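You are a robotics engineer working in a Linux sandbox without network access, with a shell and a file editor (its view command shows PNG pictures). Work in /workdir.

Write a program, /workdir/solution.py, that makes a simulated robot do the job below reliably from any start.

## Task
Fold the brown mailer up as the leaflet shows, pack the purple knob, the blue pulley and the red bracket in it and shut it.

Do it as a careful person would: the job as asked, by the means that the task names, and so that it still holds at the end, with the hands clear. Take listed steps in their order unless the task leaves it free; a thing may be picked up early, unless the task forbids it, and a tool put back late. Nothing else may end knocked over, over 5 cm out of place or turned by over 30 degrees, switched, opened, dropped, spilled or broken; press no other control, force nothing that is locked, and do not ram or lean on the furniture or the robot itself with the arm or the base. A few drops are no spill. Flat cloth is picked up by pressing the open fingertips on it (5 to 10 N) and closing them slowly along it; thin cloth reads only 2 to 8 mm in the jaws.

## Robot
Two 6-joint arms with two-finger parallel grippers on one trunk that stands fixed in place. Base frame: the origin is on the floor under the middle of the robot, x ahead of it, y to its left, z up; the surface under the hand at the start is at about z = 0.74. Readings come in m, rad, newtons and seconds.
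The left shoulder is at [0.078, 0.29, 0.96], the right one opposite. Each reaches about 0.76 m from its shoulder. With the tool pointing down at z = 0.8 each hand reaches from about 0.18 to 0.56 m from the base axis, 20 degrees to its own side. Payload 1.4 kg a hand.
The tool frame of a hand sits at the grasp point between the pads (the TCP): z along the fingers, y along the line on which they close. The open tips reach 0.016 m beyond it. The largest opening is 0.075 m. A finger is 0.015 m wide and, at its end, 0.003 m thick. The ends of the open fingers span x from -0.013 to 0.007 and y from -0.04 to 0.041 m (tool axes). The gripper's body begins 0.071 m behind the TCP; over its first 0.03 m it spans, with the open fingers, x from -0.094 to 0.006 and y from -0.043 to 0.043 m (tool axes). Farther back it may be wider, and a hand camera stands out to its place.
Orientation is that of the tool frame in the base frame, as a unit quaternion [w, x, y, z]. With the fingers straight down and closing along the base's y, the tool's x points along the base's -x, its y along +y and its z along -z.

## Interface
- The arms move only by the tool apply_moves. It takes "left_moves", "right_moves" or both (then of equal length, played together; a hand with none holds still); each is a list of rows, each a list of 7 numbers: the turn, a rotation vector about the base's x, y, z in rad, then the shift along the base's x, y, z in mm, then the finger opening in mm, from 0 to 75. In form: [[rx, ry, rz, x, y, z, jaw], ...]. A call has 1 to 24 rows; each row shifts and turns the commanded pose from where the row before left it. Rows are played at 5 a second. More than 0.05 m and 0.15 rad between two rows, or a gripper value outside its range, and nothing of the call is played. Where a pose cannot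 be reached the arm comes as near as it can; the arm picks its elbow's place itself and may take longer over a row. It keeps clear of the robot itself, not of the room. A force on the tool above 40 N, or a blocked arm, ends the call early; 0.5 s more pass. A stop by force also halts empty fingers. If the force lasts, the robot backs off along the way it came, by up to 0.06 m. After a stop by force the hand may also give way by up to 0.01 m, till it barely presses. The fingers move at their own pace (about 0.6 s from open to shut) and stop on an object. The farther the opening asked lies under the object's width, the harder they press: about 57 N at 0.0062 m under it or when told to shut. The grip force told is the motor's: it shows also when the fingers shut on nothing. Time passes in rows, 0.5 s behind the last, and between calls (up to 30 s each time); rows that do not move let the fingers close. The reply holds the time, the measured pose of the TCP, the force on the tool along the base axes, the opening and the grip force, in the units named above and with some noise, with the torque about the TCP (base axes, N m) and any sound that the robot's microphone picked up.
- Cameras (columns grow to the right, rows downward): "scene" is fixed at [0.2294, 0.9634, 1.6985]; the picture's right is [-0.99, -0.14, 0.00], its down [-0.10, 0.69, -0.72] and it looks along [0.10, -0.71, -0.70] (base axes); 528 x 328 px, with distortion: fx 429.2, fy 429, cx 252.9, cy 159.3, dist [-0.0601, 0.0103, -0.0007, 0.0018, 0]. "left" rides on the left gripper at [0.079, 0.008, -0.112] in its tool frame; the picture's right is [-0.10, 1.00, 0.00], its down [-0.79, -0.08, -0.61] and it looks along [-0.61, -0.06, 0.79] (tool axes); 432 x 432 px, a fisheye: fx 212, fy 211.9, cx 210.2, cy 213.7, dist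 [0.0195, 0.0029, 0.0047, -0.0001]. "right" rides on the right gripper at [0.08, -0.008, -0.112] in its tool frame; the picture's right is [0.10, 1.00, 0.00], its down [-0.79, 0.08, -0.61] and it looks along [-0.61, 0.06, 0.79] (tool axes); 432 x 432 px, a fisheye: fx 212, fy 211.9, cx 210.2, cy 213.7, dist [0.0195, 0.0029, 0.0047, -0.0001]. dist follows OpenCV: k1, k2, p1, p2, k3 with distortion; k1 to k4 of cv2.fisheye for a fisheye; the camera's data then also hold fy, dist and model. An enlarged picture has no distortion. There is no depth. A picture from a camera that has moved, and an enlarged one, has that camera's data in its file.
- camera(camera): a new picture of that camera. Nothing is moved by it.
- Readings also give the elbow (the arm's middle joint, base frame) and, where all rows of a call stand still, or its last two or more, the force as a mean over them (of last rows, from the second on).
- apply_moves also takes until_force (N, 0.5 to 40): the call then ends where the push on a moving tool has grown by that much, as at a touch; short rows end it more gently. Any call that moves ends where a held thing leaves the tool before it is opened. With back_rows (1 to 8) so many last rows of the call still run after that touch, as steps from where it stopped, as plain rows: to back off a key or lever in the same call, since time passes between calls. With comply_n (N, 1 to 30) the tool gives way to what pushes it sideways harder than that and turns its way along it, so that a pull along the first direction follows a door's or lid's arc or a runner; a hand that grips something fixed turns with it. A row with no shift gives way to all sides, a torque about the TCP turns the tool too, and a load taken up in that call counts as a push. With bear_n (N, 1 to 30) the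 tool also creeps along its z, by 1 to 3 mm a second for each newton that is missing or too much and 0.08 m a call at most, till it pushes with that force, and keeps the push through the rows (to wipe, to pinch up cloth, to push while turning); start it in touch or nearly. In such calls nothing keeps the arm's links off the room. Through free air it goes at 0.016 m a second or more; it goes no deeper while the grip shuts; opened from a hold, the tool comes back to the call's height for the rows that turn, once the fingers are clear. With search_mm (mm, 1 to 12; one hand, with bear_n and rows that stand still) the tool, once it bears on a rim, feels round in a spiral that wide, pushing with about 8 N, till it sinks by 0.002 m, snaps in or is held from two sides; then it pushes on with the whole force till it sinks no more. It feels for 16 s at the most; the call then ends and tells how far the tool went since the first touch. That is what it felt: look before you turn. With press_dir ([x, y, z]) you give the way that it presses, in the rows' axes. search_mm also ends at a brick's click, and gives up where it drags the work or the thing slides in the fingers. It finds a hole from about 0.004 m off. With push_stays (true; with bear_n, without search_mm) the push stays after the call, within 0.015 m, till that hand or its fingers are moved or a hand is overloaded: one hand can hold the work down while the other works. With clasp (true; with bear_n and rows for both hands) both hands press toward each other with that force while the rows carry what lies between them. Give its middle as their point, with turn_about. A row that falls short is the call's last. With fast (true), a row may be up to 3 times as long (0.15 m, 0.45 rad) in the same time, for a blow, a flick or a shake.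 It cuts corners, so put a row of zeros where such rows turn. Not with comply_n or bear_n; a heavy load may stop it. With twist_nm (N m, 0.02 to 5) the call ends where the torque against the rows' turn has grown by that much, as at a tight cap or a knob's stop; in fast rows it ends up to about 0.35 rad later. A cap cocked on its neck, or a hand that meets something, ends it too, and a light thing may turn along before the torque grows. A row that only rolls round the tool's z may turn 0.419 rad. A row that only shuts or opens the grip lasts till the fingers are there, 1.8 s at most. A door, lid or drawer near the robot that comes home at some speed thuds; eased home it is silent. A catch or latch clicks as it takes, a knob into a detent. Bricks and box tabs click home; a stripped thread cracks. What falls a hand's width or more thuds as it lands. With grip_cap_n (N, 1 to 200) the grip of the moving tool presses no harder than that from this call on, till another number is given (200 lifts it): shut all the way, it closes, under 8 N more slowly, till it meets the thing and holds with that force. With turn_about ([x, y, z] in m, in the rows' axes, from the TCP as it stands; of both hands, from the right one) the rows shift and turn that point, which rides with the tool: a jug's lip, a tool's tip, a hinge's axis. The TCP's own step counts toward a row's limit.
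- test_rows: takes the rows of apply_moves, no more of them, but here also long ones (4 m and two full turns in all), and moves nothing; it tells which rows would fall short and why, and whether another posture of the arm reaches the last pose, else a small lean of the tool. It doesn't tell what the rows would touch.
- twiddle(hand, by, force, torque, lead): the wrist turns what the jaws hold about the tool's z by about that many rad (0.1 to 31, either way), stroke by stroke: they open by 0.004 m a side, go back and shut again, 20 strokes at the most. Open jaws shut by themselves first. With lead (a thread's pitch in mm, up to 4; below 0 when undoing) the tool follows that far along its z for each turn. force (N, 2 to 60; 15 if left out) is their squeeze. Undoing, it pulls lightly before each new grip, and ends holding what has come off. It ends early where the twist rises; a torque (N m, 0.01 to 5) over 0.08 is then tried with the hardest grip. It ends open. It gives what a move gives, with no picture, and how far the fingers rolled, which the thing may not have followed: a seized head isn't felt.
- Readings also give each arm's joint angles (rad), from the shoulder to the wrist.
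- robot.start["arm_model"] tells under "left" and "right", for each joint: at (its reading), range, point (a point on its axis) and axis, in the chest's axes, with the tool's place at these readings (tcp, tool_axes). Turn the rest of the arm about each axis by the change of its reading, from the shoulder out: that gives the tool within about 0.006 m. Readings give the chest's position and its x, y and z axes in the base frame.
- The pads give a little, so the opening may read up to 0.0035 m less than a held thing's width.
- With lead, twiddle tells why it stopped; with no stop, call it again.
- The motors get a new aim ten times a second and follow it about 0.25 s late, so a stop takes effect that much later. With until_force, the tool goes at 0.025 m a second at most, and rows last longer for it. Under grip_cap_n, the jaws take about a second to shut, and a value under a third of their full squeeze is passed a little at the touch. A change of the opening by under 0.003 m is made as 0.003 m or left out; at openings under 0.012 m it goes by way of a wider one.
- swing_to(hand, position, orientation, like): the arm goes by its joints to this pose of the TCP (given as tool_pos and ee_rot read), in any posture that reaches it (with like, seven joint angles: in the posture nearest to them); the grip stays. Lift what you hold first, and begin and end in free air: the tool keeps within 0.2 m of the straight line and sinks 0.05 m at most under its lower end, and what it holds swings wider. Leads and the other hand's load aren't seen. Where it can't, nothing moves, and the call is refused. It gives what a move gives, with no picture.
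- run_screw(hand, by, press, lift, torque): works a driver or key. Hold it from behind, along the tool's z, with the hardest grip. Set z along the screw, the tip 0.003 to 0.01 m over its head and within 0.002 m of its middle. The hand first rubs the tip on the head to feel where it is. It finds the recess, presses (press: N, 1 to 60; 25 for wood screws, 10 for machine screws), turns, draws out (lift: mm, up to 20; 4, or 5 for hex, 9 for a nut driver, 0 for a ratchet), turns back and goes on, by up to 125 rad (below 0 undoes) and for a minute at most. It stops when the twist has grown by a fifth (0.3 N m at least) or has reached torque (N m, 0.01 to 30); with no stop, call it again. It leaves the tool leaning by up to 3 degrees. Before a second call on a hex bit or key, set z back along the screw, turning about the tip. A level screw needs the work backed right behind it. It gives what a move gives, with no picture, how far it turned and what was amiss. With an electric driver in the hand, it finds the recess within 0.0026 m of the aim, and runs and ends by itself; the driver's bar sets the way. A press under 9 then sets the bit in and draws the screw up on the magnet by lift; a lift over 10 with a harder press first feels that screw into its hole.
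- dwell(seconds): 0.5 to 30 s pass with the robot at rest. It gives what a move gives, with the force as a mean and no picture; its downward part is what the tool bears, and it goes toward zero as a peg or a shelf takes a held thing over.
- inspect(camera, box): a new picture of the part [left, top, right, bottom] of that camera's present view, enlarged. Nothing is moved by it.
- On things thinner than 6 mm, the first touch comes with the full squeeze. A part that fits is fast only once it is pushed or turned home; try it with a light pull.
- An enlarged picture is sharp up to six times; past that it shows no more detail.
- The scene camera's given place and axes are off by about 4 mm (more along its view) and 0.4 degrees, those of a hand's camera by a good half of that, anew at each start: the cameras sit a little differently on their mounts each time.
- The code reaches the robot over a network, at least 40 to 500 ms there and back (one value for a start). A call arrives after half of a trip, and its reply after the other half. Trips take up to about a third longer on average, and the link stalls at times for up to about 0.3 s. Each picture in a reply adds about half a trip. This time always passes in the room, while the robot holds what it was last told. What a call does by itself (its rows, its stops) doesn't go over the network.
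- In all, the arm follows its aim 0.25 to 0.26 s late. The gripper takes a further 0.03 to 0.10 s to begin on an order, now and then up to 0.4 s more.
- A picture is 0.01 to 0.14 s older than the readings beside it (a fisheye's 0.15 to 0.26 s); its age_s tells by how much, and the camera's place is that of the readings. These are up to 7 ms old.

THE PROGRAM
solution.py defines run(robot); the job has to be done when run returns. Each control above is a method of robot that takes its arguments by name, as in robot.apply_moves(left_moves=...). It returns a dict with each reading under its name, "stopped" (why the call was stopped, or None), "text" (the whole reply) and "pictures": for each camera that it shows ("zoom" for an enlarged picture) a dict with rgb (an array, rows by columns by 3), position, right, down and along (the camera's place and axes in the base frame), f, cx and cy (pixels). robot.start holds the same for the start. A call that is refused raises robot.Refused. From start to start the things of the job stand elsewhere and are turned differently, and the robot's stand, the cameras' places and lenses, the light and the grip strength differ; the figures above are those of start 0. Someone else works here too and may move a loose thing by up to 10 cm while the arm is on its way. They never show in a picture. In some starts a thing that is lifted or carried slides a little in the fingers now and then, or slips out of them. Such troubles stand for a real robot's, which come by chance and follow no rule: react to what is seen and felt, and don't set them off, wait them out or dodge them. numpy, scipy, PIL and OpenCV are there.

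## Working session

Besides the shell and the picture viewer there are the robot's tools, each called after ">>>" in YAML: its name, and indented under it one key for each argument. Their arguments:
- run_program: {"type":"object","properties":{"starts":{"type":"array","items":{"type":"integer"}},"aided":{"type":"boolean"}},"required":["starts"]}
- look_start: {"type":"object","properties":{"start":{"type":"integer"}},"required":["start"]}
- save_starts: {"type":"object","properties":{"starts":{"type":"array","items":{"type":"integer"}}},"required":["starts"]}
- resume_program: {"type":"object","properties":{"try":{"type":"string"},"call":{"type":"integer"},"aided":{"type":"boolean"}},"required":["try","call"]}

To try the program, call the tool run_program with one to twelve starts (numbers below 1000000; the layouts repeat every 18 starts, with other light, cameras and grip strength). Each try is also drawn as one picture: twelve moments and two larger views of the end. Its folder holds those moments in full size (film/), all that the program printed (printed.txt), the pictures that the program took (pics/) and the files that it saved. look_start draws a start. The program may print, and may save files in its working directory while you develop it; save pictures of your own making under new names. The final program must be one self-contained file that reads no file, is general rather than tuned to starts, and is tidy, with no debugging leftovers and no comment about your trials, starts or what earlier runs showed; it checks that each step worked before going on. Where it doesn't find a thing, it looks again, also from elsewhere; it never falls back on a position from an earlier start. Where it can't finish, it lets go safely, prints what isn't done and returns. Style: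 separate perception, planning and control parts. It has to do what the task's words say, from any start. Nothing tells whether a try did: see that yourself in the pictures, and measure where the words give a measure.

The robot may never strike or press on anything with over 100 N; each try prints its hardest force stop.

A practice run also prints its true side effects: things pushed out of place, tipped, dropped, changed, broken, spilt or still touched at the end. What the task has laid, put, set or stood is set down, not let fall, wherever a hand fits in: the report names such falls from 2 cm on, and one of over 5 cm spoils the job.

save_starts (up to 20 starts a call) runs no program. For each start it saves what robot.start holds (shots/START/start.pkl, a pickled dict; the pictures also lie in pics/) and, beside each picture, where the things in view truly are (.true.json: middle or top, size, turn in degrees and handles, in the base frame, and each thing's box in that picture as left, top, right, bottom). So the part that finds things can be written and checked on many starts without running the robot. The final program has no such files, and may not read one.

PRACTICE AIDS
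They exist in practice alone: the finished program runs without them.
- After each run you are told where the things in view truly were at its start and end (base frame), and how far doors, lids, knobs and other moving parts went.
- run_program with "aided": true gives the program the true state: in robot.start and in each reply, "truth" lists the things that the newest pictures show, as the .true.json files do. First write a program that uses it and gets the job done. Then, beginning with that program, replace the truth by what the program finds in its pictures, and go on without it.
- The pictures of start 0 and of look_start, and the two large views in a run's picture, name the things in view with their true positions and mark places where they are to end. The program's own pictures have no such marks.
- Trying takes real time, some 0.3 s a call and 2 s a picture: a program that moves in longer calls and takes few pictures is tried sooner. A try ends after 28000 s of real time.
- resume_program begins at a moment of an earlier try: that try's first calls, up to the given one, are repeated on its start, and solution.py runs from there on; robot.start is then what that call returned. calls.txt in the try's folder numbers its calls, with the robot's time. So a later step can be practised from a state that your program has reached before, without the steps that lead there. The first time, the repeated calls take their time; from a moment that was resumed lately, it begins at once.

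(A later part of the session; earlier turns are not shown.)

```bash
cd /workdir && wc -l src/* && grep -n "^class \|^def \|    def " src/5_planning.py && sed -n '/^class Layout/,$p' src/5_planning.py
```

```text
   132 src/1_geometry.py
   269 src/2_models.py
   357 src/3_perception.py
   249 src/4_control.py
   389 src/5_planning.py
   197 src/6_bench.py
   717 src/7_steps.py
   105 src/9_job.py
  2415 total
8:def attitude(yaw, lean_u=0, lean_v=0):
13:def square_attitude(yaw, lean_u=0, lean_v=0):
18:def tip_pose(point, turn, jaw=0, finger=0):
27:def behind(panel, folds, spot, turn, jaw=0, finger=0, gap=0):
36:def tilt(angle):
41:def viewing(camera, target):
49:class Reach:
52:    def __init__(self, hand, frame):
56:    def vector(self, vector):
59:    def local(self, pose):
62:    def pose(self, tool, jaw=0, push=NO_PUSH, step=14):
65:    def tip(self, point, turn, jaw=0, finger=0, push=NO_PUSH, step=30):
68:    def beside(self, aim, offset, step=30):
72:class WingGrip:
80:    def __init__(self, hand):
84:    def tool(self, back, wing, twist, lid=0):
89:    def aim(self, frame, back, wing, twist, lid=0, push=NO_PUSH, jaw=0, step=14):
92:    def pry(self, frame, v, z, push=NO_PUSH, step=30):
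96:    def fork(self, frame, v, z, push=NO_PUSH, step=8):
101:    def pinch(self, frame):
104:    def raising(self, room, frames, back, wing=None, lid=0):
117:    def first_twist(self, frame):
121:    def refit(self, frame, back, wing):
130:class FrontGrip:
135:    def __init__(self, hand, v=SPOT):
140:    def aim(self, frame, front, push=NO_PUSH, jaw=0, step=14):
143:    def refit(self, frame):
151:def curl_pose(outer, top, inner, lean_v, jaw=0, gap=None):
167:def cage_pose(back, lid, tuck, lean_u, depth, jaw=None):
180:def pressing(hand, frame, u, v, turn, force):
187:def pressing_lid(hand, frame):
191:def pressing_floor(hand, frame):
196:def highest_back(helper, frame):
205:class Grasp:
216:    def overreach(self):
220:    def aim(self, place, height, jaw=0, push=NO_PUSH, step=30):
224:    def way_from(self, start, place, height, jaw=0, step=30):
231:class Room:
239:    def __init__(self, mat, parts=(), box=None):
242:    def clearance(self, points):
253:    def margin(self, hand, aims):
265:    def best_grasp(self, hand, place, grips, leans=LEANS, refused=()):
267:        def awkwardness(grasp):
284:    def carrying_height(self, start, end):
289:def within_reach(frame):
294:def beside_box(hand, frame, jaw=0):
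298:def packing_grasp(grasp, frame, slot):
308:def grips_of(part, pose):
315:class Layout:
322:    def __init__(self, hands, mat, start):
339:    def wing_aims(hand, start):
344:    def lead_margin(self, hand, helper, start):
349:    def folding_place(self, hand):
351:        def zone(us, vs):
358:        def cost(place):
365:    def hand_for(self, pose):
368:    def in_the_way(self, part, pose):
373:    def waiting_place(self, grasp, origin, others):
class Layout:
    """Which hand leads, where the mailer lies for each side and for packing, and where the parts can wait."""

    FOLDING_X, PACKING_X = 395, 372
    FLAPS = prism([(u, side * v) for u, v in ((-120, 152), (-58, 222), (58, 222), (120, 152)) for side in (1, -1)], 0, 0)
    HAND_ROOM = prism(itertools.product((-130, 120), (0, 275)), 0, 0)

    def __init__(self, hands, mat, start):
        self.hands, self.mat, self.start, self.blank = hands, mat, start, TableMap()
        for polygon in OUTLINE.polygons(Box(start)):
            self.blank.mark_hull(polygon)
        self.leader, self.follower = max(itertools.permutations(hands), key=lambda pair: self.lead_margin(*pair, start))
        self.first, self.second = (self.folding_place(hand) for hand in (self.leader, self.follower))
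        self.packing = on_table(self.PACKING_X, np.clip((self.first + self.second)[1, 3] / 2, -50, 50))
        self.busy = TableMap()
        for before, after in ((start, self.first), (self.first, self.second), (self.second, self.packing)):
            for share in np.linspace(0.1, 1, 10):
                self.busy.mark_hull(transform(blend(before, after, share), self.FLAPS))
        for hand, place in ((self.leader, self.first), (self.follower, self.second)):
            self.busy.mark_hull(transform(Reach(hand, place).frame, self.HAND_ROOM))
        points = np.vstack([transform(aim.pose, hand_points(aim.jaw)) for aim in self.wing_aims(self.leader, start)])
        self.busy.mark_hull(points[points[:, 2] < TABLE + PART_HEIGHT + 10])

    @staticmethod
    def wing_aims(hand, start):
        grip = WingGrip(hand)
        return [grip.pry(start, 146, 0), grip.fork(start, 150, 30), grip.fork(start, 143, 2), grip.pinch(start),
                grip.aim(start, 75, 18, 20)]

    def lead_margin(self, hand, helper, start):
        room = Room(self.mat)
        return min(room.margin(hand, self.wing_aims(hand, start)),
                   room.margin(helper, pressing_lid(helper, start)[:1] + pressing_floor(helper, start)[:2]) + 10)

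    def folding_place(self, hand):
        """Near the robot's middle, with bare mat under the flaps and nothing under the hand that folds a flap and its ears."""
        def zone(us, vs):
            return np.array([(u, hand.side * v, 0) for u in range(*us, 15) for v in range(*vs, 10)])

        free = self.mat.with_near_side()
        zones = ((self.mat, zone((-90, 91), (-240, 231)), 1), (free, zone((-90, 91), (240, 351)), 1),
                 (free, zone((105, 136), (60, 251)), 2), (free, zone((150, 196), (130, 251)), 0.5))

        def cost(place):
            taken = sum(weight * np.sum(area.depth(transform(place, points)) < 5) for area, points, weight in zones) / 900
            return taken + ((self.FOLDING_X - place[0, 3]) / 200) ** 2 + (place[1, 3] / 1500) ** 2 + (heading(place) / 150) ** 2

        return min((on_table(self.FOLDING_X - nearer, y, hand.side * yaw)
                    for nearer in (0, 15) for y in range(-180, 181, 5) for yaw in (0, 5)), key=cost)

    def hand_for(self, pose):
        return self.hands[int(pose[1, 3] < self.packing[1, 3])]

    def in_the_way(self, part, pose):
        later = Room(self.mat, box=self.packing)
        return (self.busy.depth(pose[:3, 3]) > -PART_RADIUS
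                or later.best_grasp(self.hand_for(pose), pose[:3, 3], grips_of(part, pose))[1] < 0)

    def waiting_place(self, grasp, origin, others):
        """A free place near by, out of the way, where the part can be taken again; and how to set it down there."""
        hand, spots = grasp.hand, TableMap.CELLS[::2, ::2].reshape(-1, 2)
        reach = np.linalg.norm(spots - hand.kinematics.points[0, :2], axis=1)
        spots = spots[(reach < 590) & (spots[:, 0] > 210) & (hand.side * (spots[:, 1] - self.packing[1, 3]) > 170)]
        free = np.min([self.mat.depth(spots), -self.busy.depth(spots), -self.blank.depth(spots)]
                      + [np.linalg.norm(spots - other[:2, 3], axis=1) - 45 for other in others], 0) - PART_RADIUS
        merits = np.minimum(free, 15) - np.linalg.norm(spots - origin[:2], axis=1) / 40
        later, options = Room(self.mat, others, self.packing), []
        for index in np.argsort(-merits)[:40]:
            setting, margin = later.best_grasp(hand, spots[index], [(yaw, grasp.ahead) for yaw in ANY_YAW], (grasp.lean,))
            options.append((min(margin, free[index]), spots[index], setting))
            if options[-1][0] > 10:
                break
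        return max(options, key=lambda option: option[0])[1:]
```

```bash
cd /workdir && cat src/9_job.py && cat dev/places.py && cat dev/l15.py
```

```text
# ======================================================================================
# The job
# ======================================================================================


class Job:
    """Does the steps in their order and tries a step again after a setback."""

    ATTEMPTS = 4

    def __init__(self, robot):
        self.bench = Bench(robot)
        self.layout = self.porter = self.long_walls = self.side_walls = self.lid = None
        self.done = 0

    def steps(self):
        return [("finding the mailer and the parts", self.survey), ("making room", self.make_room),
                ("folding the back wall", self.back_wall), ("folding the front wall", self.front_wall),
                ("folding the first side", self.first_side), ("folding the second side", self.second_side),
                ("packing the parts", self.pack), ("shutting the lid", self.shut)]

    def survey(self):
        survey = Survey(self.bench)
        survey.calibrate()
        survey.find_parts()

    def plan(self):
        bench = self.bench
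        self.layout = Layout(bench.hands, bench.mat, bench.box.pose)
        self.porter = Porter(bench, self.layout)
        self.long_walls = LongWalls(bench, self.layout.leader, self.layout.first)
        self.side_walls = FirstSideWall(bench, self.layout.leader), SecondSideWall(bench, self.layout.follower, self.layout.second)
        self.lid = Lid(bench, self.layout.leader)

    def make_room(self):
        bench = self.bench
        if self.porter:
            self.porter.find_dropped()
        self.plan()
        bench.move({hand: [Reach(hand, self.layout.packing).tip((-30, 230, 150), attitude(0, -20), step=40)] for hand in bench.hands})
        self.porter.clear_the_way()

    def back_wall(self):
        if self.bench.box["back"] < 25 and not near(self.bench.box.pose, self.layout.start, 25, 10):
            self.make_room()
        self.long_walls.bring_to_place()
        self.long_walls.crease_back()

    def front_wall(self):
        self.long_walls.fold_front()

    def first_side(self):
        self.side_walls[0].fold()
        self.bench.settle(front=90, back=89)
        self.bench.settled.remove("lid")

    def second_side(self):
        self.side_walls[1].fold()

    def set_straight(self):
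        """Slides the box to where it is packed and shut, unless it stands there."""
        bench, hand = self.bench, self.layout.leader
        if hand.hold or not near(bench.box.pose, self.layout.packing, 25, 7):
            slide_by_wall(bench, hand, self.layout.packing)
            bench.release(hand)

    def pack(self):
        self.set_straight()
        self.bench.look_out(self.bench.hands)
        self.porter.pack_all()

    def shut(self):
        if all(self.bench.box[flap] < 25 for flap in ("lid", "tuck", "wing", "wing_r")):
            self.set_straight()
        self.lid.close()

    def recover(self):
        """Sets down what is held, takes both hands out of the way and looks at the mailer anew."""
        try:
            self.bench.withdraw()
            if self.done:
                self.bench.take_stock()
        except (Setback, self.bench.driver.robot.Refused) as trouble:
            print(f"While recovering: {trouble}")

    def attempt(self, name, step):
        for _ in range(self.ATTEMPTS):
            try:
                step()
                return True
            except (Setback, self.bench.driver.robot.Refused) as trouble:
                print(f"While {name}: {trouble}")
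                self.recover()
        return False

    def run(self):
        steps = self.steps()
        while self.done < len(steps) and self.attempt(*steps[self.done]):
            self.done += 1
        if self.done < len(steps):
            print("Not done:", "; ".join(name for name, _ in steps[self.done:]))


def run(robot):
    Job(robot).run()
"""folding places per recorded survey"""
import sys,pickle,glob; sys.path[:0]=['/workdir','/workdir/dev']
import prog as P, numpy as np
from multiprocessing import Pool
def one(f):
    b=pickle.load(open(f,'rb'))[0].bench; L=P.Layout.__new__(P.Layout); L.mat=b.mat; s=int(f.split('start')[1].split('/')[0])
    return s%18,' '.join(f"{h.name[0]}({p[0,3]:.0f},{p[1,3]:.0f},{P.heading(p):.0f})" for h in b.hands for p in [L.folding_place(h)])
R={}
for l,o in Pool(2).map(one,[f for r in sys.argv[1:] for f in sorted(glob.glob(f'/workdir/runs/{int(r):03d}_*/ck/*survey*'))]): R.setdefault(l,[]).append(o)
for l in sorted(R): print(l,' | '.join(R[l][:5]))
"""clearance to the kit of layout 15, by folding place"""
import sys,itertools; sys.path.insert(0,'/workdir/dev')
from dry2 import *
from multiprocessing import Pool
def kit(p):
    loc=app(inv(P.on_table(575,-20,-45)),p); cr=app(inv(P.on_table(506,-3,135)),p)
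    return dict(holder=fast.sd_box(loc,(-96,96),(-52,52),(0,8)).min(),crank=fast.sd_box(cr,(-30,30),(-10,10),(0,49)).min(),pin=fast.sd_cyl(p,(546,57,740),(546,57,805),14).min(),
        gear=fast.sd_cyl(p,(595,7,740),(595,7,823),26).min(),tube=fast.sd_cyl(p,(570,-66,740),(570,-66,783),8).min(),plate=fast.sd_box(app(inv(P.on_table(523,-141,-45)),p),(-94,94),(-22,22),(0,9)).min())
def one(pl):
    j=dryjob(15,stride=None); b=j.bench; j.make_room(); j.layout.first=j.long_walls.place=P.on_table(*pl)
    b.low=[]; b.worst={}; b.stride=3 if os.environ.get('ALL') else None
    try:
        j.back_wall() if os.environ.get('ALL') else b.expect(j.layout.first,back=84,front=90,back_ear_r=-28)
        if os.environ.get('ALL'): j.front_wall()
        else:
            h=j.layout.follower; h.hold=P.Hold('front wall',0,None); b.move({h:[P.FrontGrip(h).aim(b.box.pose,90,step=40)]})
        b.stride=3; j.first_side()
    except P.Setback as e: return f'{pl} {e}'
    w={}
    for tag,who,pose,pts in b.low:
        if len(pts):
            for k,v in kit(pts).items(): k=k+'@'+tag.split(':')[0]+who[0]; w[k]=min(w.get(k,(99,'')),(v,''))
    for (tag,g),(v,k) in b.worst.items():
        if any(x in k for x in('plat','lean')) and 'pry' not in tag: k+='@'+tag; w[k]=min(w.get(k,(99,'')),(v,''))
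    return f'{pl} '+' '.join(f'{k}={v:.0f}' for k,(v,t) in w.items() if v<12)
if __name__=='__main__':
    for o in Pool(2).map(one,eval(sys.argv[1])): print(o)
```

```bash
cd /workdir && sed -n 1,420p src/7_steps.py
```

```text
# ======================================================================================
# The steps of the job
# ======================================================================================


class LongWalls:
    """One hand steers the lid by a wing; the other holds the floor, creases the back wall and takes the front wall."""

    LIFT = 120

    def __init__(self, bench, hand, place):
        self.bench, self.hand, self.helper, self.place = bench, hand, bench.other(hand), place
        self.grip = WingGrip(hand)

    def steer(self, back, wing=0, lid=0, twist=30, frame=None, **options):
        return self.grip.aim(self.bench.box.pose if frame is None else frame, back, wing, twist, lid, **options)

    def take_wing(self):
        self.grip = WingGrip(self.hand)
        if self.bench.box["back"] < 25:
            self.pry_wing()
        else:
            self.pinch_raised_wing()
        self.bench.confirm_hold(self.hand, "wing", ONE_CARD)

    def pry_wing(self):
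        """Pries the flat wing up by its edge, slips a finger under it and pinches it."""
        bench, hand, helper, grip = self.bench, self.hand, self.helper, self.grip
        before = bench.box.pose
        bench.move({hand: [bench.reach(hand).beside(grip.pry(before, 150, 100), (-45, 0, 0), 40)],
                    helper: [bench.reach(helper).beside(pressing_lid(helper, before)[0], (-15, 50, 80), 40)]}, wait=1)
        bench.look(bench.hands)
        frame = bench.box.pose
        if not near(frame, before, 25, 10):
            raise Setback("the mailer has been moved")

        def edge(*spot, **options):
            return grip.pry(frame, *spot, **options)

        holding = pressing_lid(helper, frame)
        bench.move({hand: [edge(145, 15), edge(145, 0, step=8), edge(145, 0, down(5))], helper: holding}, back=0)
        if bench.box[hand.own("wing")] < 9:
            seat = [edge(138, 0, (0, -3, -5)), edge(135, 0, (0, -6, -5)), edge(135, 0, (0, -9, -4)), edge(135, 0, (0, -9.5, -3))]
            arc = [edge(WING_V - 1 + 49 * cosd(angle), 49 * sind(angle), (0, -9.5, 0), 4) for angle in (4, 10, 20, 31, 42)]
            aims = seat + arc + [edge(128, 33), edge(146, 30)]
            bench.move({hand: aims, helper: [holding[-1].but(push=holding[-1].push - 0.4 * aim.push * (1, 1, 0)) for aim in aims]},
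                       **hand.own_folds(wing=17))
        pinch = grip.pinch(frame)
        bench.move({hand: [edge(148, 25), grip.fork(frame, 152, 25, step=30), grip.fork(frame, 144, 2), grip.fork(frame, 143, 2, down(2)),
                           grip.fork(frame, 130, 2, (0, -3, -1), 5), grip.fork(frame, 119, 7, (0, -2, 0), 5),
                           pinch.but(jaw=8, step=5), pinch]}, wait=3, **hand.own_folds(wing=35))

    def pinch_raised_wing(self):
        bench, hand, box = self.bench, self.hand, self.bench.box
        astride = self.grip.raising(Room(bench.mat), [box.pose], box["back"], box[hand.own("wing")], box["lid"])[0].but(jaw=44)
        off = astride.backed_off(55)
        bench.move({hand: [bench.reach(hand).beside(off, (-30, 20, 50)), off, astride, astride.but(jaw=10), astride.but(jaw=0)]}, wait=3)

    def bring_to_place(self):
        """Raises the lid clear of what stands behind it and slides the mailer to where both hands reach it well."""
        bench, hand, helper, room = self.bench, self.hand, self.helper, Room(self.bench.mat)
        self.take_wing()
        start, on_floor = bench.box.pose, pressing_floor(helper, bench.box.pose)
        bench.move({helper: [helper.aim.eased(), bench.reach(helper).beside(helper.aim, (0, 0, 25))] + on_floor})
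        top = highest_back(helper, start)
        rising = [self.grip.raising(room, [start], back)[0] for back in np.linspace(20, top, 6)
                  if back > min(bench.box["back"], top - 1)]
        carrying = self.grip.raising(room, [blend(start, self.place, share) for share in (0, 0.5, 1)], 55, 20)[0]
        bench.move({hand: rising}, back=top - 6, lid=6, **hand.own_folds(wing=10))
        bench.driver.dwell(8)
        bench.move({hand: self.grip.raising(room, [start], (top + 55) / 2) + [carrying]}, wait=2, back=50, lid=5, **hand.own_folds(wing=20))
        bench.move({helper: [on_floor[1], bench.reach(helper).beside(on_floor[1], (10, 50, 110))]})
        for _ in range(3):
            grip = inverse(bench.box.pose) @ hand.aim.pose
            way = [shift(z=3) @ blend(bench.box.pose, self.place, share) for share in (0.1, 0.5, 0.9)] + [self.place]
            bench.move({hand: [Aim(pose @ grip, step=12) for pose in way],
                        helper: [Reach(helper, self.place).pose(LOOKOUT, step=40)]}, wait=2, pose=self.place)
            bench.look([helper], SLIGHTLY_RAISED)
            bench.expect(laid_flat(bench.box.pose))
            if near(bench.box.pose, self.place, 15, 5):
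                self.grip.refit(bench.box.pose, 55, 20)
                return
        raise Setback("the mailer does not follow the hand")

    def crease_back(self):
        """Card springs back by almost half, so the wall is folded right over and pressed."""
        bench, hand, helper = self.bench, self.hand, self.helper
        reach = bench.reach(helper)
        turn = attitude(-30, -22, 25)
        on_floor = pressing(helper, bench.box.pose, -30, 0, turn, 17)
        bench.move({helper: [reach.tip((-50, 40, 100), turn)] + on_floor})
        bench.move({hand: [self.steer(75, 12, twist=25), self.steer(94, 4, push=down(3))]}, back=94, **hand.own_folds(wing=4))
        bench.move({hand: [self.steer(96, 4, push=down(6))],
                    helper: [on_floor[1], reach.tip((-42, 0, 22), turn), reach.tip((-70, 40, 60), turn),
                             reach.tip((-100, 190, 120), attitude(-40, -15, 30))]})
        turn = attitude(-55, 0, 22)
        bench.move({hand: [self.steer(back, 0, lid, push=down(6)) for back, lid in ((110, -2), (124, -4), (138, -6))],
                    helper: [reach.tip((-40, 240, 120), turn), reach.tip((45, 220, 90), turn)]},
                   back=133, **hand.own_folds(wing=0))

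        def on_wall(back, force, gap=0):
            spot = transform(panel_pose("back", {"back": back}), [BACK_U + 49, 30, -gap]) + [4 * sind(back), 0, 0]
            return reach.tip(spot, turn, push=force * np.array([-sind(back + 6), 0, cosd(back + 6)]), step=30 if gap else 8)

        bench.move({helper: [reach.tip((42, 130, 70), turn), on_wall(135, 0, 16), on_wall(136, 3)]})
        for back, force in ((141, 7), (145, 11), (149, 15), (153, 19)):
            bench.move({helper: [on_wall(back, force)], hand: [self.steer(back, -2, -6, push=(0.35 * force, 0, -4))]},
                       wait=6, back=back - 6)
        # Meanwhile the wing is bent back: if it stayed bent from the prying, it would catch the side flap.
        bench.move({hand: [self.steer(153, -22, -6).but(push=hand.aim.push)]})
        bench.driver.dwell(8)
        bench.move({hand: [self.steer(142, 0, -6, push=down(5))],
                    helper: [on_wall(146, 0), on_wall(140, 0, 25), reach.tip((36, 130, 70), turn), reach.tip((30, 230, 100), turn)]},
                   back=136, lid=-3, back_ear=-24, back_ear_r=-24)
        bench.move({hand: [self.steer(125, 0, -4, push=down(4)), self.steer(105, 0, -3, push=down(2)), self.steer(90, 2, -1)],
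                    helper: [reach.tip((-60, 250, 160), turn)]}, back=90)
        bench.look_out([helper])
        self.grip.refit(bench.box.pose, 90, 2)

    def fold_front(self):
        """The flat front wall can only be taken in the air; both hands fold it up as they set the mailer down."""
        bench, hand, helper = self.bench, self.hand, self.helper
        if not hand.hold:
            self.take_wing()
        start = bench.box.pose
        air = shift(-10, 15 * hand.side, self.LIFT) @ self.place @ make_pose(rot_z(18 * hand.side))
        bench.move({hand: [self.steer(78, 5, frame=shift(z=20) @ start), self.steer(69, 7, frame=shift(z=50) @ start),
                           self.steer(60, 8, frame=air, step=20)],
                    helper: [Reach(helper, air).pose(viewing((-170, 270, 150), (0, 0, 40)), 46, step=40)]},
                   wait=2, pose=shift(z=-12) @ air @ tilt(10), back=70)
        bench.look([helper], IN_THE_AIR)
        level = self.fork_front()
        grip = FrontGrip(helper)
        offset, steering, folding = inverse(air) @ level, [], []
        for share in np.linspace(0, 1, 15)[1:]:
            frame = blend(air, shift(z=self.LIFT) @ self.place, ramp(share, 0.3, 0.9))
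            frame = shift(z=-self.LIFT * ramp(share, 0.3, 1)) @ frame
            steering.append(self.steer(60 + 24 * share, 8 - 5 * share, frame=frame, step=40))
            frame = frame @ blend(offset, np.eye(4), min(1, 1.5 * share)) @ tilt(26 * (1 - share))
            folding.append(grip.aim(frame, np.interp(share, [0, 0.3, 0.8], [14, 50, 90]), step=40))
        bench.move({hand: steering, helper: folding}, pose=self.place, back=84, front=90)
        # In lightly shut jaws the card can turn, so that the floor comes to lie flat.
        bench.move({hand: [self.steer(84, -10, push=down(3))], helper: [folding[-1].but(push=down(7))]},
                   wait=8, grip=8, **hand.own_folds(wing=0))
        bench.release(hand)

    def fork_front(self):
        """Takes the front wall between the open jaws; returns the mailer's frame without its tilt."""
        bench, helper = self.bench, self.helper
        turn = square_attitude(-90, -50, 22)

        def frames():
            level = bench.box.pose @ tilt(-np.degrees(np.arcsin(-bench.box.pose[2, 0])))
            return level, transform(inverse(level) @ bench.box.panel("front"), [-120, FrontGrip.SPOT * helper.side, CARD / 2])

        def fork(ahead, up, step=30):
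            level, edge = frames()
            tip = [edge[0] + ahead, FrontGrip.SPOT, edge[2] + up]
            return Reach(helper, level).pose(make_pose(turn, tip - turn @ PAD_MIDDLE), 46, step=step)

        bench.move({helper: [fork(-45, 60), fork(-25, 25)]})
        bench.look([helper], IN_THE_AIR)
        level, seated = frames()[0], fork(28, 0, 10)
        pinch = FrontGrip(helper).aim(level @ tilt(26), 14)
        bench.move({helper: [fork(-16, 2), seated]})
        bench.move({helper: [seated.towards(pinch, 0.7).but(jaw=40), pinch.but(jaw=12), pinch]},
                   wait=3, pose=level @ tilt(26), back=84, front=14)
        bench.confirm_hold(helper, "front wall", ONE_CARD)
        return level


class SideWall:
    """One hand folds in the ears of its side, rolls the side flap over them and locks its tabs in the floor.

    A subclass says how the other hand holds the mailer meanwhile.
    """

    # An ear's angle, and the tool's attitude at that angle.
    EAR_ATTITUDES = {"front_ear": ((-15, 0, -2, 16), (55, 0, -17, 18), (152, 0, -22, 21)),
                     "back_ear": ((-65, 10, 6, 44), (-15, 10, -4, 44), (30, 25, -12, 44), (90, 68, -22, 41), (152, 68, -33, 41))}

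    def __init__(self, bench, hand):
        self.bench, self.hand, self.helper = bench, hand, bench.other(hand)
        self.clicks_before_rolling = None

    def fold(self):
        """Goes on from the state that the pictures show."""
        self.hold_mailer()
        if self.clicks_before_rolling is None:
            self.fold_ears()
            self.lift_flap()
            self.fold_ears()
        if self.angle("outer") < 80:
            self.square_walls()
            self.roll()
        else:
            self.bench.move({self.hand: [self.astride(100, 130, 44), self.astride(88, 72, 44)]})
        self.lock()

    def angle(self, crease):
        return self.bench.box[self.hand.own(crease)]

    def walls(self):
        return {crease: self.bench.box[crease] for crease in ("front", "back", "lid")}

    def fold_ear(self, ear, approach, retreat, farthest, seconds):
        """Folds an ear far over and holds it there, so that it springs back to a right angle."""
        bench, hand, reach = self.bench, self.hand, self.bench.reach(self.hand)
        keys = np.array(self.EAR_ATTITUDES[ear], float)
        spot = (np.sign(PANELS[ear].outline[0, 0]) * (BACK_U + 30), WALL_V + 42)

        def push(angle, force=1.5):
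            folds = {**self.walls(), ear: angle}
            tool = behind(ear, folds, spot, attitude(*(np.interp(angle, keys[:, 0], keys[:, k]) for k in (1, 2, 3))))
            return reach.pose(tool, push=force * panel_pose(ear, folds)[:3, 2])

        start = min(self.angle(ear), 0)
        first, last = push(start - 20, 0), push(100, 0)
        bench.move({hand: [reach.beside(first, offset) for offset in approach] + [first]})
        angles = np.linspace(start, farthest, 10)
        bench.move({hand: [push(angle) for angle in angles]})
        if hand.is_caught():
            way_back = [push(angle, 0) for angle in angles[::-1]] + [first] + [reach.beside(first, offset) for offset in approach[::-1]]
            bench.move({hand: way_back}, **hand.own_folds(**{ear: start}))
            return
        bench.expect(**hand.own_folds(**{ear: farthest}))
        bench.driver.dwell(seconds)
        bench.move({hand: [push(125, 0), last, reach.beside(last, retreat)]}, **hand.own_folds(**{ear: 90}))

    def ears_are_in(self):
        return min(self.angle("front_ear"), self.angle("back_ear")) >= 70

    def fold_ears(self):
        bench = self.bench
        for _ in range(3):
            if self.ears_are_in():
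                return
            if self.angle("front_ear") < 70:
                self.fold_ear("front_ear", [(0, 30, 90), (0, 10, 55)], (0, 20, 45), 152, 2)
            if self.angle("back_ear") < 70:
                self.fold_ear("back_ear", [(-70, 70, 55), (0, 70, 55)], (-5, 50, 25), 160, 7)
                if "back" not in bench.settled:
                    bench.expect(back=bench.box["back"] - 12)
            bench.look_out([self.hand])
        if not self.ears_are_in():
            raise Setback(f"the {self.hand.name} ears do not stay in")

    def low(self, v, z, step=30):
        return self.bench.reach(self.hand).tip((-32, v, z), attitude(0, -10, np.interp(v, [205, 240], [46, 34])), step=step)

    def curl(self, outer, top=0, inner=0, lean=None, jaw=0, gap=None, force=0, step=12):
        lean = np.interp(outer, [30, 60, 90], [50, 45, 30]) if lean is None else lean
        tool, jaw = curl_pose(outer, top, inner, lean, jaw, gap)
        normal = panel_pose("inner", {"outer": outer, "top": top, "inner": inner})[:3, 2]
        return self.bench.reach(self.hand).pose(tool, jaw, force * normal, step)

    def astride(self, v, z, jaw, push=NO_PUSH, step=30):
        return self.bench.reach(self.hand).tip((-22, v, z), attitude(0, -24), jaw, push=push, step=step)

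    def lift_flap(self):
        """The helper lifts the flap's edge off the table and lowers it onto a finger, which bends it up for good."""
        bench, hand, helper = self.bench, self.hand, self.helper
        if self.angle("outer") > 10:
            return
        before, (lifting, lifted, resting) = bench.box, self.lifting()
        under, curls = self.low(205, 5, 10), [self.curl(outer) for outer in (16, 21, 26, 30)]
        bench.move({hand: [self.low(215, 100), self.low(245, 45), self.low(238, 5)], helper: lifting}, pose=lifted.pose, **lifted.folds)
        bench.move({hand: [under]})
        bench.move({hand: curls, helper: lifting[-2::-1] + [resting]}, pose=before.pose, **{**before.folds, hand.own("outer"): 28})
        bench.move({hand: [self.curl(36, force=1), self.curl(46, force=1)]}, wait=3, **hand.own_folds(outer=46))
        bench.move({hand: [self.curl(30), self.curl(12), self.low(245, 10), self.low(250, 70)]}, **hand.own_folds(outer=18))
        bench.look_out([hand])
        if self.angle("outer") < 8:
            raise Setback(f"the {hand.name} flap stays flat")

    def raise_straight_flap(self):
        bench, hand = self.bench, self.hand
        bench.move({hand: [self.low(230, 130), self.low(245, 30), self.low(235, 5), self.low(205, 5, 10), self.curl(25)]})
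        bench.move({hand: [self.curl(outer, force=1) for outer in (40, 52, 64, 77, 90)]}, **hand.own_folds(outer=90))
        self.clicks_before_rolling = bench.driver.clicks
        bench.move({hand: [self.curl(90, 20, lean=28, force=2.5), self.curl(90, 45, lean=25, jaw=25, force=3),
                           self.curl(90, 68, lean=23, jaw=50, gap=20, force=3), self.curl(90, 90, lean=20, jaw=60, gap=10, force=3)]},
                   **hand.own_folds(top=90))

    def raise_curled_flap(self):
        """A flap that has been rolled before stays curled; the outer finger pushes it upright from the side."""
        reach = self.bench.reach(self.hand)
        upright = reach.tip((-22, 100, 34), attitude(0, -24, 35), 74, 1, (0, -3, 0), 8)
        self.bench.move({self.hand: [reach.beside(upright, (-10, 130, 60)), reach.beside(upright, (0, 110, 0)),
                                     reach.beside(upright, (0, 40, 0), 14), upright]}, wait=2, **self.hand.own_folds(outer=90))

    def roll(self):
        """Turns the inner wall down, and waits for the crease of the wall's top to lose some of its spring."""
        bench, hand, curled = self.bench, self.hand, self.clicks_before_rolling is not None
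        if curled:
            self.raise_curled_flap()
        else:
            self.raise_straight_flap()
        inward = bench.reach(hand).vector((0, -3 if curled else 0, 0))
        aims = [self.curl(90, 90, inner, lean, jaw, gap, force, 5) for inner, lean, jaw, gap, force
                in ((15, 15, 60, 3, 3), (32, 9, 50, 0, 3), (47, 3, 40, 0, 2), (62, 0, 30, 0, 1))]
        bench.move({hand: [aim.but(push=aim.push + inward) for aim in aims]}, **hand.own_folds(top=90, inner=60))
        if hand.is_caught():
            raise Setback(f"the {hand.name} inner wall does not turn down")
        bench.driver.dwell(9)

    def seat_tabs(self):
        """A hard pinch brings the tabs over their slots; as it eases they slide down into them."""
        bench, hand = self.bench, self.hand
        bench.move({hand: [self.astride(82.7, 22, 34), self.astride(82.7, 3, 34, step=6), self.astride(82.7, 3, 34, down(6))]}, wait=1)
        bench.move({hand: [self.astride(82.7, 5, 34), self.astride(87.7, 6, 20), self.astride(WALL_V, 7, 0)]}, wait=3,
                   **hand.own_folds(top=75, inner=105, front_ear=90, back_ear=90))
        pinched = hand.width
        for grip in (3.5, 2):
            bench.move({hand: [self.astride(WALL_V, 3, 0, down(6))]}, wait=4, grip=grip)
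        bench.move({hand: [self.astride(WALL_V, 5, 30)]}, wait=1, grip=bench.driver.grip)
        bench.move({hand: [self.astride(WALL_V, 73, 30)]})
        if not DOUBLE_WALL[0] < pinched < DOUBLE_WALL[1]:
            raise Setback(f"the {hand.name} inner wall did not go down: the jaws closed to {pinched:.1f} mm")

    def press_top(self, u):
        reach, turn = self.bench.reach(self.hand), attitude(-65, -18, 8)
        above = reach.tip((u - 5, 93, 82), turn)
        self.bench.move({self.hand: [above, reach.tip((u, 93, 62), turn, step=6), reach.tip((u, 93, 61), turn, push=down(19))]}, wait=5)
        self.bench.move({self.hand: [reach.tip((u, 93, 62), turn), above]})

    def lock(self):
        """Seats the tabs and presses on the wall's top, till both have clicked into their slots."""
        bench, hand = self.bench, self.hand
        for u in (-5, -5, -30, 12, -5):
            self.seat_tabs()
            self.press_top(u)
            if bench.driver.clicks >= self.clicks_before_rolling + 2:
                bench.settle(**hand.own_folds(outer=90, top=81, inner=98, front_ear=90, back_ear=90))
                return
            bench.move({hand: [self.astride(88, 72, 44)]})
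        raise Setback(f"the tabs of the {hand.name} wall did not click")


class FirstSideWall(SideWall):
    """The helper holds the front wall upright; the back wall has to stand by itself."""

    def __init__(self, bench, hand):
        super().__init__(bench, hand)
        self.grip = FrontGrip(self.helper)

    def hold_mailer(self):
        bench, helper = self.bench, self.helper
        bench.settle(lid=0)
        bench.look_out([self.hand])
        if not helper.hold:
            take_front_wall(bench, helper, FrontGrip.SPOT)
        bench.expect(front=self.grip.refit(bench.box.pose))
        front = 88 if self.angle("outer") < 10 else 90
        bench.move({helper: [self.grip.aim(bench.box.pose, front), self.grip.aim(bench.box.pose, front, down(12))]}, front=front)

    def lifting(self):
        """The helper's aims that lift the flap's edge, the mailer at their end and the aim that holds it down again."""
        pose = self.bench.box.pose
        self.grip.refit(pose)
        return ([self.grip.aim(shift(z=z) @ pose, 88, step=20) for z in (0, 18, 35, 50)], Box(pose @ tilt(24), {"front": 64}),
                self.grip.aim(pose, 90, down(12)))

    def nudge_back(self, angle):
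        bench, hand, reach = self.bench, self.hand, self.bench.reach(self.hand)

        def push(back, lid=0, force=0):
            return reach.pose(behind("lid", {"back": back, "lid": lid}, (195, 76), attitude(0, 0, 50)), push=(-force, 0, 0))

        first, last = push(bench.box["back"] - 9), push(77)
        bench.move({hand: [reach.tip((10, 210, 120), attitude(0, 0, 50)), reach.beside(first, (0, 90, 0)), first]})
        bench.move({hand: [push(angle - 6, 0, 1), push(angle, 3, 1.5)]}, wait=4, back=angle)
        bench.move({hand: [push(angle - 3), last, reach.beside(last, (0, 95, 0))]})

    def square_walls(self):
        """The flap clears the wing only while the back wall leans back a little, and the ear only while it leans no more."""
        angle = 85
        for _ in range(4):
            self.nudge_back(angle)
            self.bench.look_out([self.hand])
            if self.bench.box["back"] > 84.5:
                return
            angle += min(86.5 - self.bench.box["back"], 4)
        raise Setback("the back wall does not stay up")


class SecondSideWall(SideWall):
    """The helper holds the finished wall of the other side."""

    def __init__(self, bench, hand, place):
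        super().__init__(bench, hand)
        self.place = place

    def hold_mailer(self):
        slide_by_wall(self.bench, self.helper, self.place)

    def lifting(self):
        pose, holding = self.bench.box.pose, self.helper.aim
        hinge = transform(pose, (0, 98.3 * self.helper.side, CARD / 2))
        rolls = [turn_about(hinge, self.hand.side * pose[:3, 0], angle) for angle in (0, 3, 6, 9)]
        return [holding.eased().but(pose=roll @ holding.pose) for roll in rolls], Box(rolls[-1] @ pose), holding

    def square_walls(self):
        """The finished side holds them square."""


def take_front_wall(bench, hand, v):
    grip, pose, front = FrontGrip(hand, v), bench.box.pose, bench.box["front"]
    astride = grip.aim(pose, front, jaw=40)
    off = astride.backed_off(60, 30)
    bench.move({hand: [bench.reach(hand).beside(off, (0, 130, 40)), off, astride]})
    bench.move({hand: [astride.but(jaw=12), astride.but(jaw=0), astride.but(jaw=0), grip.aim(pose, front, down(10))]}, wait=2)
    bench.confirm_hold(hand, "front wall", ONE_CARD)


def take_side_wall(bench, hand):
    reach, turn = bench.reach(hand), attitude(0, -28)
    astride = reach.tip((-5, WALL_V, 24), turn, 40, step=14)
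    bench.move({hand: [reach.tip((-40, 110, 130), turn, 40), reach.tip((-25, WALL_V, 85), turn, 40), astride,
                       astride.but(jaw=15), reach.tip((-5, WALL_V, 24), turn)]}, wait=3)
```

```bash
cd /workdir && cat src/6_bench.py && sed -n '/^class TableMap/,$p' src/3_perception.py
```

```text
# ======================================================================================
# The bench: looking and moving with a belief of where things are
# ======================================================================================

LOOKOUT = viewing((-110, 260, 260), (20, 0, 80))
PAST_WING = viewing((-120, 50, 300), (30, 75, 90))
ONE_CARD = (1.3, 4.0)
DOUBLE_WALL = (6.5, 10.5)
A_PART = (12, 49)


class Bench:
    """The robot at its work, and what it believes of the mailer and the parts."""

    def __init__(self, robot):
        self.driver = Driver(robot)
        self.hands = self.driver.hands
        self.box = Box(on_table(325, 50))
        self.parts = {}
        self.mat = TableMap()
        self.unsure, self.settled, self.farthest = set(), set(), {}

    def other(self, hand):
        return self.hands[hand.side > 0]

    def reach(self, hand):
        return Reach(hand, self.box.pose)

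    def move(self, aims, wait=0, pose=None, grip=FULL_GRIP, **folds):
        """Moves the hands; the mailer is expected to take this pose and these folds."""
        self.unsure.update(folds)
        self.driver.move(aims, wait, grip)
        self.expect(pose, **folds)

    def expect(self, pose=None, **folds):
        self.box = Box(self.box.pose if pose is None else pose, {**self.box.folds, **folds})
        self.unsure.update(folds)
        self.farthest.update({crease: max(angle, self.farthest.get(crease, 0)) for crease, angle in folds.items()})

    def settle(self, **folds):
        """These creases are locked and need no more looking at."""
        self.expect(**folds)
        self.settled.update(folds)

    def confirm_hold(self, hand, thing, widths):
        if not widths[0] < hand.width < widths[1]:
            raise Setback(f"the {hand.name} hand missed the {thing}: it closed to {hand.width:.1f} mm")
        hand.hold = Hold(thing, hand.width, hand.tool()[2, 3] if thing in self.parts else None)

    def release(self, hand, jaw=30, distance=60):
        hand.hold = None
        opened = hand.aim.eased().but(jaw=jaw)
        self.move({hand: [hand.aim.eased(), opened, opened, opened.backed_off(distance)]})

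    def withdraw(self):
        """Lowers what the hands hold to the table, lets go and draws both hands back."""
        def drop(hand):
            if hand.hold is None:
                return 0
            if hand.hold.height:
                return hand.aim.pose[2, 3] - hand.hold.height
            return min(transform(self.box.pose, (u, 0, 0))[2] for u in (-BACK_U, BACK_U)) - TABLE

        lowered = {hand: Aim(shift(z=-max(0, drop(hand))) @ hand.aim.pose, hand.aim.jaw, step=10) for hand in self.hands}
        opened = {hand: aim.but(jaw=np.clip(hand.width + 12, 30, 75)) for hand, aim in lowered.items()}
        holders = [hand for hand in self.hands if hand.hold]
        for hand in holders:
            hand.hold = None
        for group in ([hand for hand in self.hands if hand not in holders], holders):
            if group:
                self.move({hand: [lowered[hand], opened[hand], opened[hand], opened[hand].backed_off(70)] for hand in group})

    def come_forward(self, hand):
        """A hand that is behind the raised lid goes round its wing."""
        reach = Reach(hand, laid_flat(self.box.pose))
        u, v, z = reach.local(hand.aim.pose)[:3, 3]
        if u > 30 and self.box["back"] > 25:
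            aside = reach.beside(hand.aim, (0, max(0, 270 - v), max(0, 150 - z)))
            self.move({hand: [aside, reach.beside(beside_box(hand, self.box.pose, aside.jaw), (0, 25, 45))]})

    def take_stock(self):
        """With no hand on it, the card may have sprung back by over a third, and slid."""
        loose = [crease for crease in self.farthest if crease not in self.settled]
        self.expect(**{crease: min(self.box[crease], 90) for crease in loose})
        sprung = self.box.folded(**{crease: min(self.box[crease], max(0.62 * (self.farthest[crease] - 11), 0)) for crease in loose})
        for hand in self.hands:
            self.come_forward(hand)
        self.look_out(self.hands, others=[sprung, sprung.placed(sprung.pose @ shift(x=22))])

    def look(self, hands, spread=ON_TABLE, others=()):
        """Takes pictures from where these hands are and fits the mailer to them, from the belief and from other guesses."""
        pictures = [self.driver.picture(hand) for hand in hands]
        guesses = [box.placed(laid_flat(box.pose)) if spread == ON_TABLE else box for box in (self.box, *others)]
        held = {"front" for hand in self.hands if hand.hold and hand.hold.thing == "front wall"}
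        creases = [crease for crease in PANELS if crease in self.box.folds and crease not in self.settled | held]
        sighting = max((refit_box(pictures, guess, spread, creases, [crease for crease in creases if crease in self.unsure])
                        for guess in guesses), key=merit_of)
        if not convincing(sighting):
            raise Setback("the mailer is not to be made out")
        self.box, self.unsure = sighting.box, set()
        if spread == ON_TABLE:
            self.box = self.box.placed(laid_flat(self.box.pose))

    def look_out(self, hands, view=LOOKOUT, others=()):
        """Looks at the mailer from above its sides."""
        self.move({hand: [Reach(hand, within_reach(self.box.pose)).pose(view, hand.aim.jaw, step=40)] for hand in hands}, wait=1)
        for hand in hands:
            if hand.astray or np.linalg.norm(hand.tip_error()) > 8:
                self.driver.restate(hand)
        self.look(hands, others=others)


class Survey:
    """Finds the flat mailer and the parts, and calibrates both arms on the mailer's outline."""

    # The TCP's place over the mailer and the tool's attitude.
    VIEWS = (((20, 120, 120), (-10, 0, 25)), ((10, 135, 110), (-90, -10, 0)), ((30, 135, 130), (-60, -8, 44)),
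             ((20, 110, 130), (-30, 8, 0)), ((50, 130, 135), (0, -25, 6)), ((20, 170, 160), (80, 0, 45)))
    FIRST_REACHES = (28, 24, 20, 16, 11, 7, 5, 3, 3)

    def __init__(self, bench):
        self.bench = bench
        self.pictures = []

    def calibrate(self):
        bench, driver = self.bench, self.bench.driver
        self.find_blank()
        x, y = bench.box.pose[:2, 3]
        centre = on_table(np.clip(x + 30, 330, 405), np.clip(y, -60, 100))
        for hand in bench.hands:
            hand.arm.sightings.clear()
        self.pictures, misses = [], {}
        bench.move({hand: [Reach(hand, centre).pose(make_pose(TOOL_DOWN, (0, 170, 210)), 75, step=40)] for hand in bench.hands})
        for place, angles in self.VIEWS:
            view = make_pose(attitude(*angles), place)
            bench.move({hand: [Reach(hand, centre).pose(view, 75, step=40)] for hand in bench.hands}, wait=2)
            for hand in bench.hands:
                picture = driver.picture(hand)
                seen = self.sight_blank(picture, (60, 60, 16))
                if seen:
                    picture.pose = bench.box.pose @ inverse(seen.pose) @ picture.pose
                    misses[hand] = hand.learn(picture.pose)
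                    self.pictures.append(picture)
        for hand in bench.hands:
            if len(misses.get(hand, [])) > 4 and misses[hand].max() > 6:
                misses[hand] = hand.arm.forget_worst()
            if len(misses.get(hand, [])) < 4 or misses[hand].max() > 6:
                raise Setback("the pictures of the flat mailer disagree")
        for picture in self.pictures:
            bench.mat.mark_bare_mat(picture)
        for polygon in OUTLINE.polygons(bench.box):
            bench.mat.mark_hull(polygon, grow=1)

    def sight_blank(self, picture, spans):
        """The flat mailer where a hand's picture shows it, or None."""
        for searched in (False, True):
            guess = search_box([picture], self.bench.box, spans, (30, 30, 16)) if searched else self.bench.box
            sighting = fit_box([picture], guess, UNCALIBRATED, reaches=self.FIRST_REACHES)
            if sighting.hits >= 75 and sighting.agreement >= 0.72:
                return sighting.box
        return None

    def find_blank(self):
        """The scene camera places the mailer best, where a hand's camera bears it out."""
        bench, spans = self.bench, (150, 300, 48)
        bench.box = Box(on_table(325, 50))
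        scene = bench.driver.scene_picture()
        from_scene = fit_box([scene], search_box([scene], bench.box, spans, (30, 30, 16)), reaches=(12, 8, 5, 3, 3))
        from_hand = next(filter(None, (self.sight_blank(bench.driver.picture(hand), spans) for hand in bench.hands)), None)
        if convincing(from_scene) and (not from_hand or np.linalg.norm((from_hand.pose - from_scene.box.pose)[:3, 3]) < 70):
            bench.box = Box(laid_flat(from_scene.box.pose))
        elif from_hand:
            bench.box = Box(laid_flat(from_hand.pose))
        else:
            raise Setback("the flat mailer is not in sight")

    def find_parts(self):
        for part in PARTS:
            pose = find_part(self.pictures, part, SEVERAL_SIGHTINGS)
            self.bench.parts[part.name] = self.search_part(part) if pose is None else pose
            self.bench.mat.mark_hull(transform(self.bench.parts[part.name], part.hull), grow=2)

    def search_part(self, part):
        """Looks over the table from one place after another."""
        bench, pictures = self.bench, []
        for hand in bench.hands:
            bench.come_forward(hand)
        for x, y, yaw in ((330, 230, 0), (330, 330, 40), (300, 200, -50), (260, 330, 70)):
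            bench.move({hand: [Reach(hand, on_table(0, 0)).pose(make_pose(attitude(yaw), (x, y, 250)), 75, step=40)]
                        for hand in bench.hands})
            pictures += [bench.driver.picture(hand) for hand in bench.hands]
            pose = find_part(pictures, part, SEVERAL_SIGHTINGS)
            if pose is not None:
                return pose
        raise Setback(f"the {part.name} is not in sight")


class TableMap:
    """A marked area of the table."""

    CELL = 10.0
    ORIGIN = np.array([100.0, -800.0])
    CELLS = ORIGIN + CELL * np.stack(np.meshgrid(np.arange(75), np.arange(161), indexing="ij"), -1)

    def __init__(self):
        self.marked = np.zeros(self.CELLS.shape[:2], bool)

    def mark_bare_mat(self, picture):
        points = np.concatenate([self.CELLS, np.full((*self.marked.shape, 1), TABLE)], -1)
        steep = unit(picture.pose[:3, 3] - points)[..., 2] > 0.3
        self.marked |= steep & (picture.sample(picture.mat, picture.project(points)) > 0.7)

    def mark_hull(self, points, grow=0):
        cells = np.int32(np.round((np.asarray(points)[:, :2] - self.ORIGIN) / self.CELL))
        mask = cv2.fillConvexPoly(np.zeros(self.marked.shape, np.uint8), cv2.convexHull(cells[:, ::-1].copy()), 1)
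        self.marked |= cv2.dilate(mask, np.ones((2 * grow + 1, 2 * grow + 1), np.uint8)) > 0

    def with_near_side(self):
        """The area together with all that lies between it and the robot: for the mat, that is free air."""
        wider = TableMap()
        wider.mark_hull(self.CELLS[self.marked])
        wider.marked = self.marked | (wider.marked.any(0) & (wider.marked.cumsum(0) < 3))
        return wider

    def depth(self, points):
        """How far each point lies inside the marked area; negative outside it."""
        area = cv2.morphologyEx(np.uint8(self.marked), cv2.MORPH_CLOSE, np.ones((3, 3), np.uint8))
        distance = cv2.distanceTransform(area, cv2.DIST_L2, 5) - cv2.distanceTransform(1 - area, cv2.DIST_L2, 5)
        index = np.round((np.asarray(points)[..., :2] - self.ORIGIN) / self.CELL).astype(int)
        index = np.clip(index, 0, np.array(area.shape) - 1)
        return self.CELL * (distance - np.sign(distance) / 2)[index[..., 0], index[..., 1]]
```

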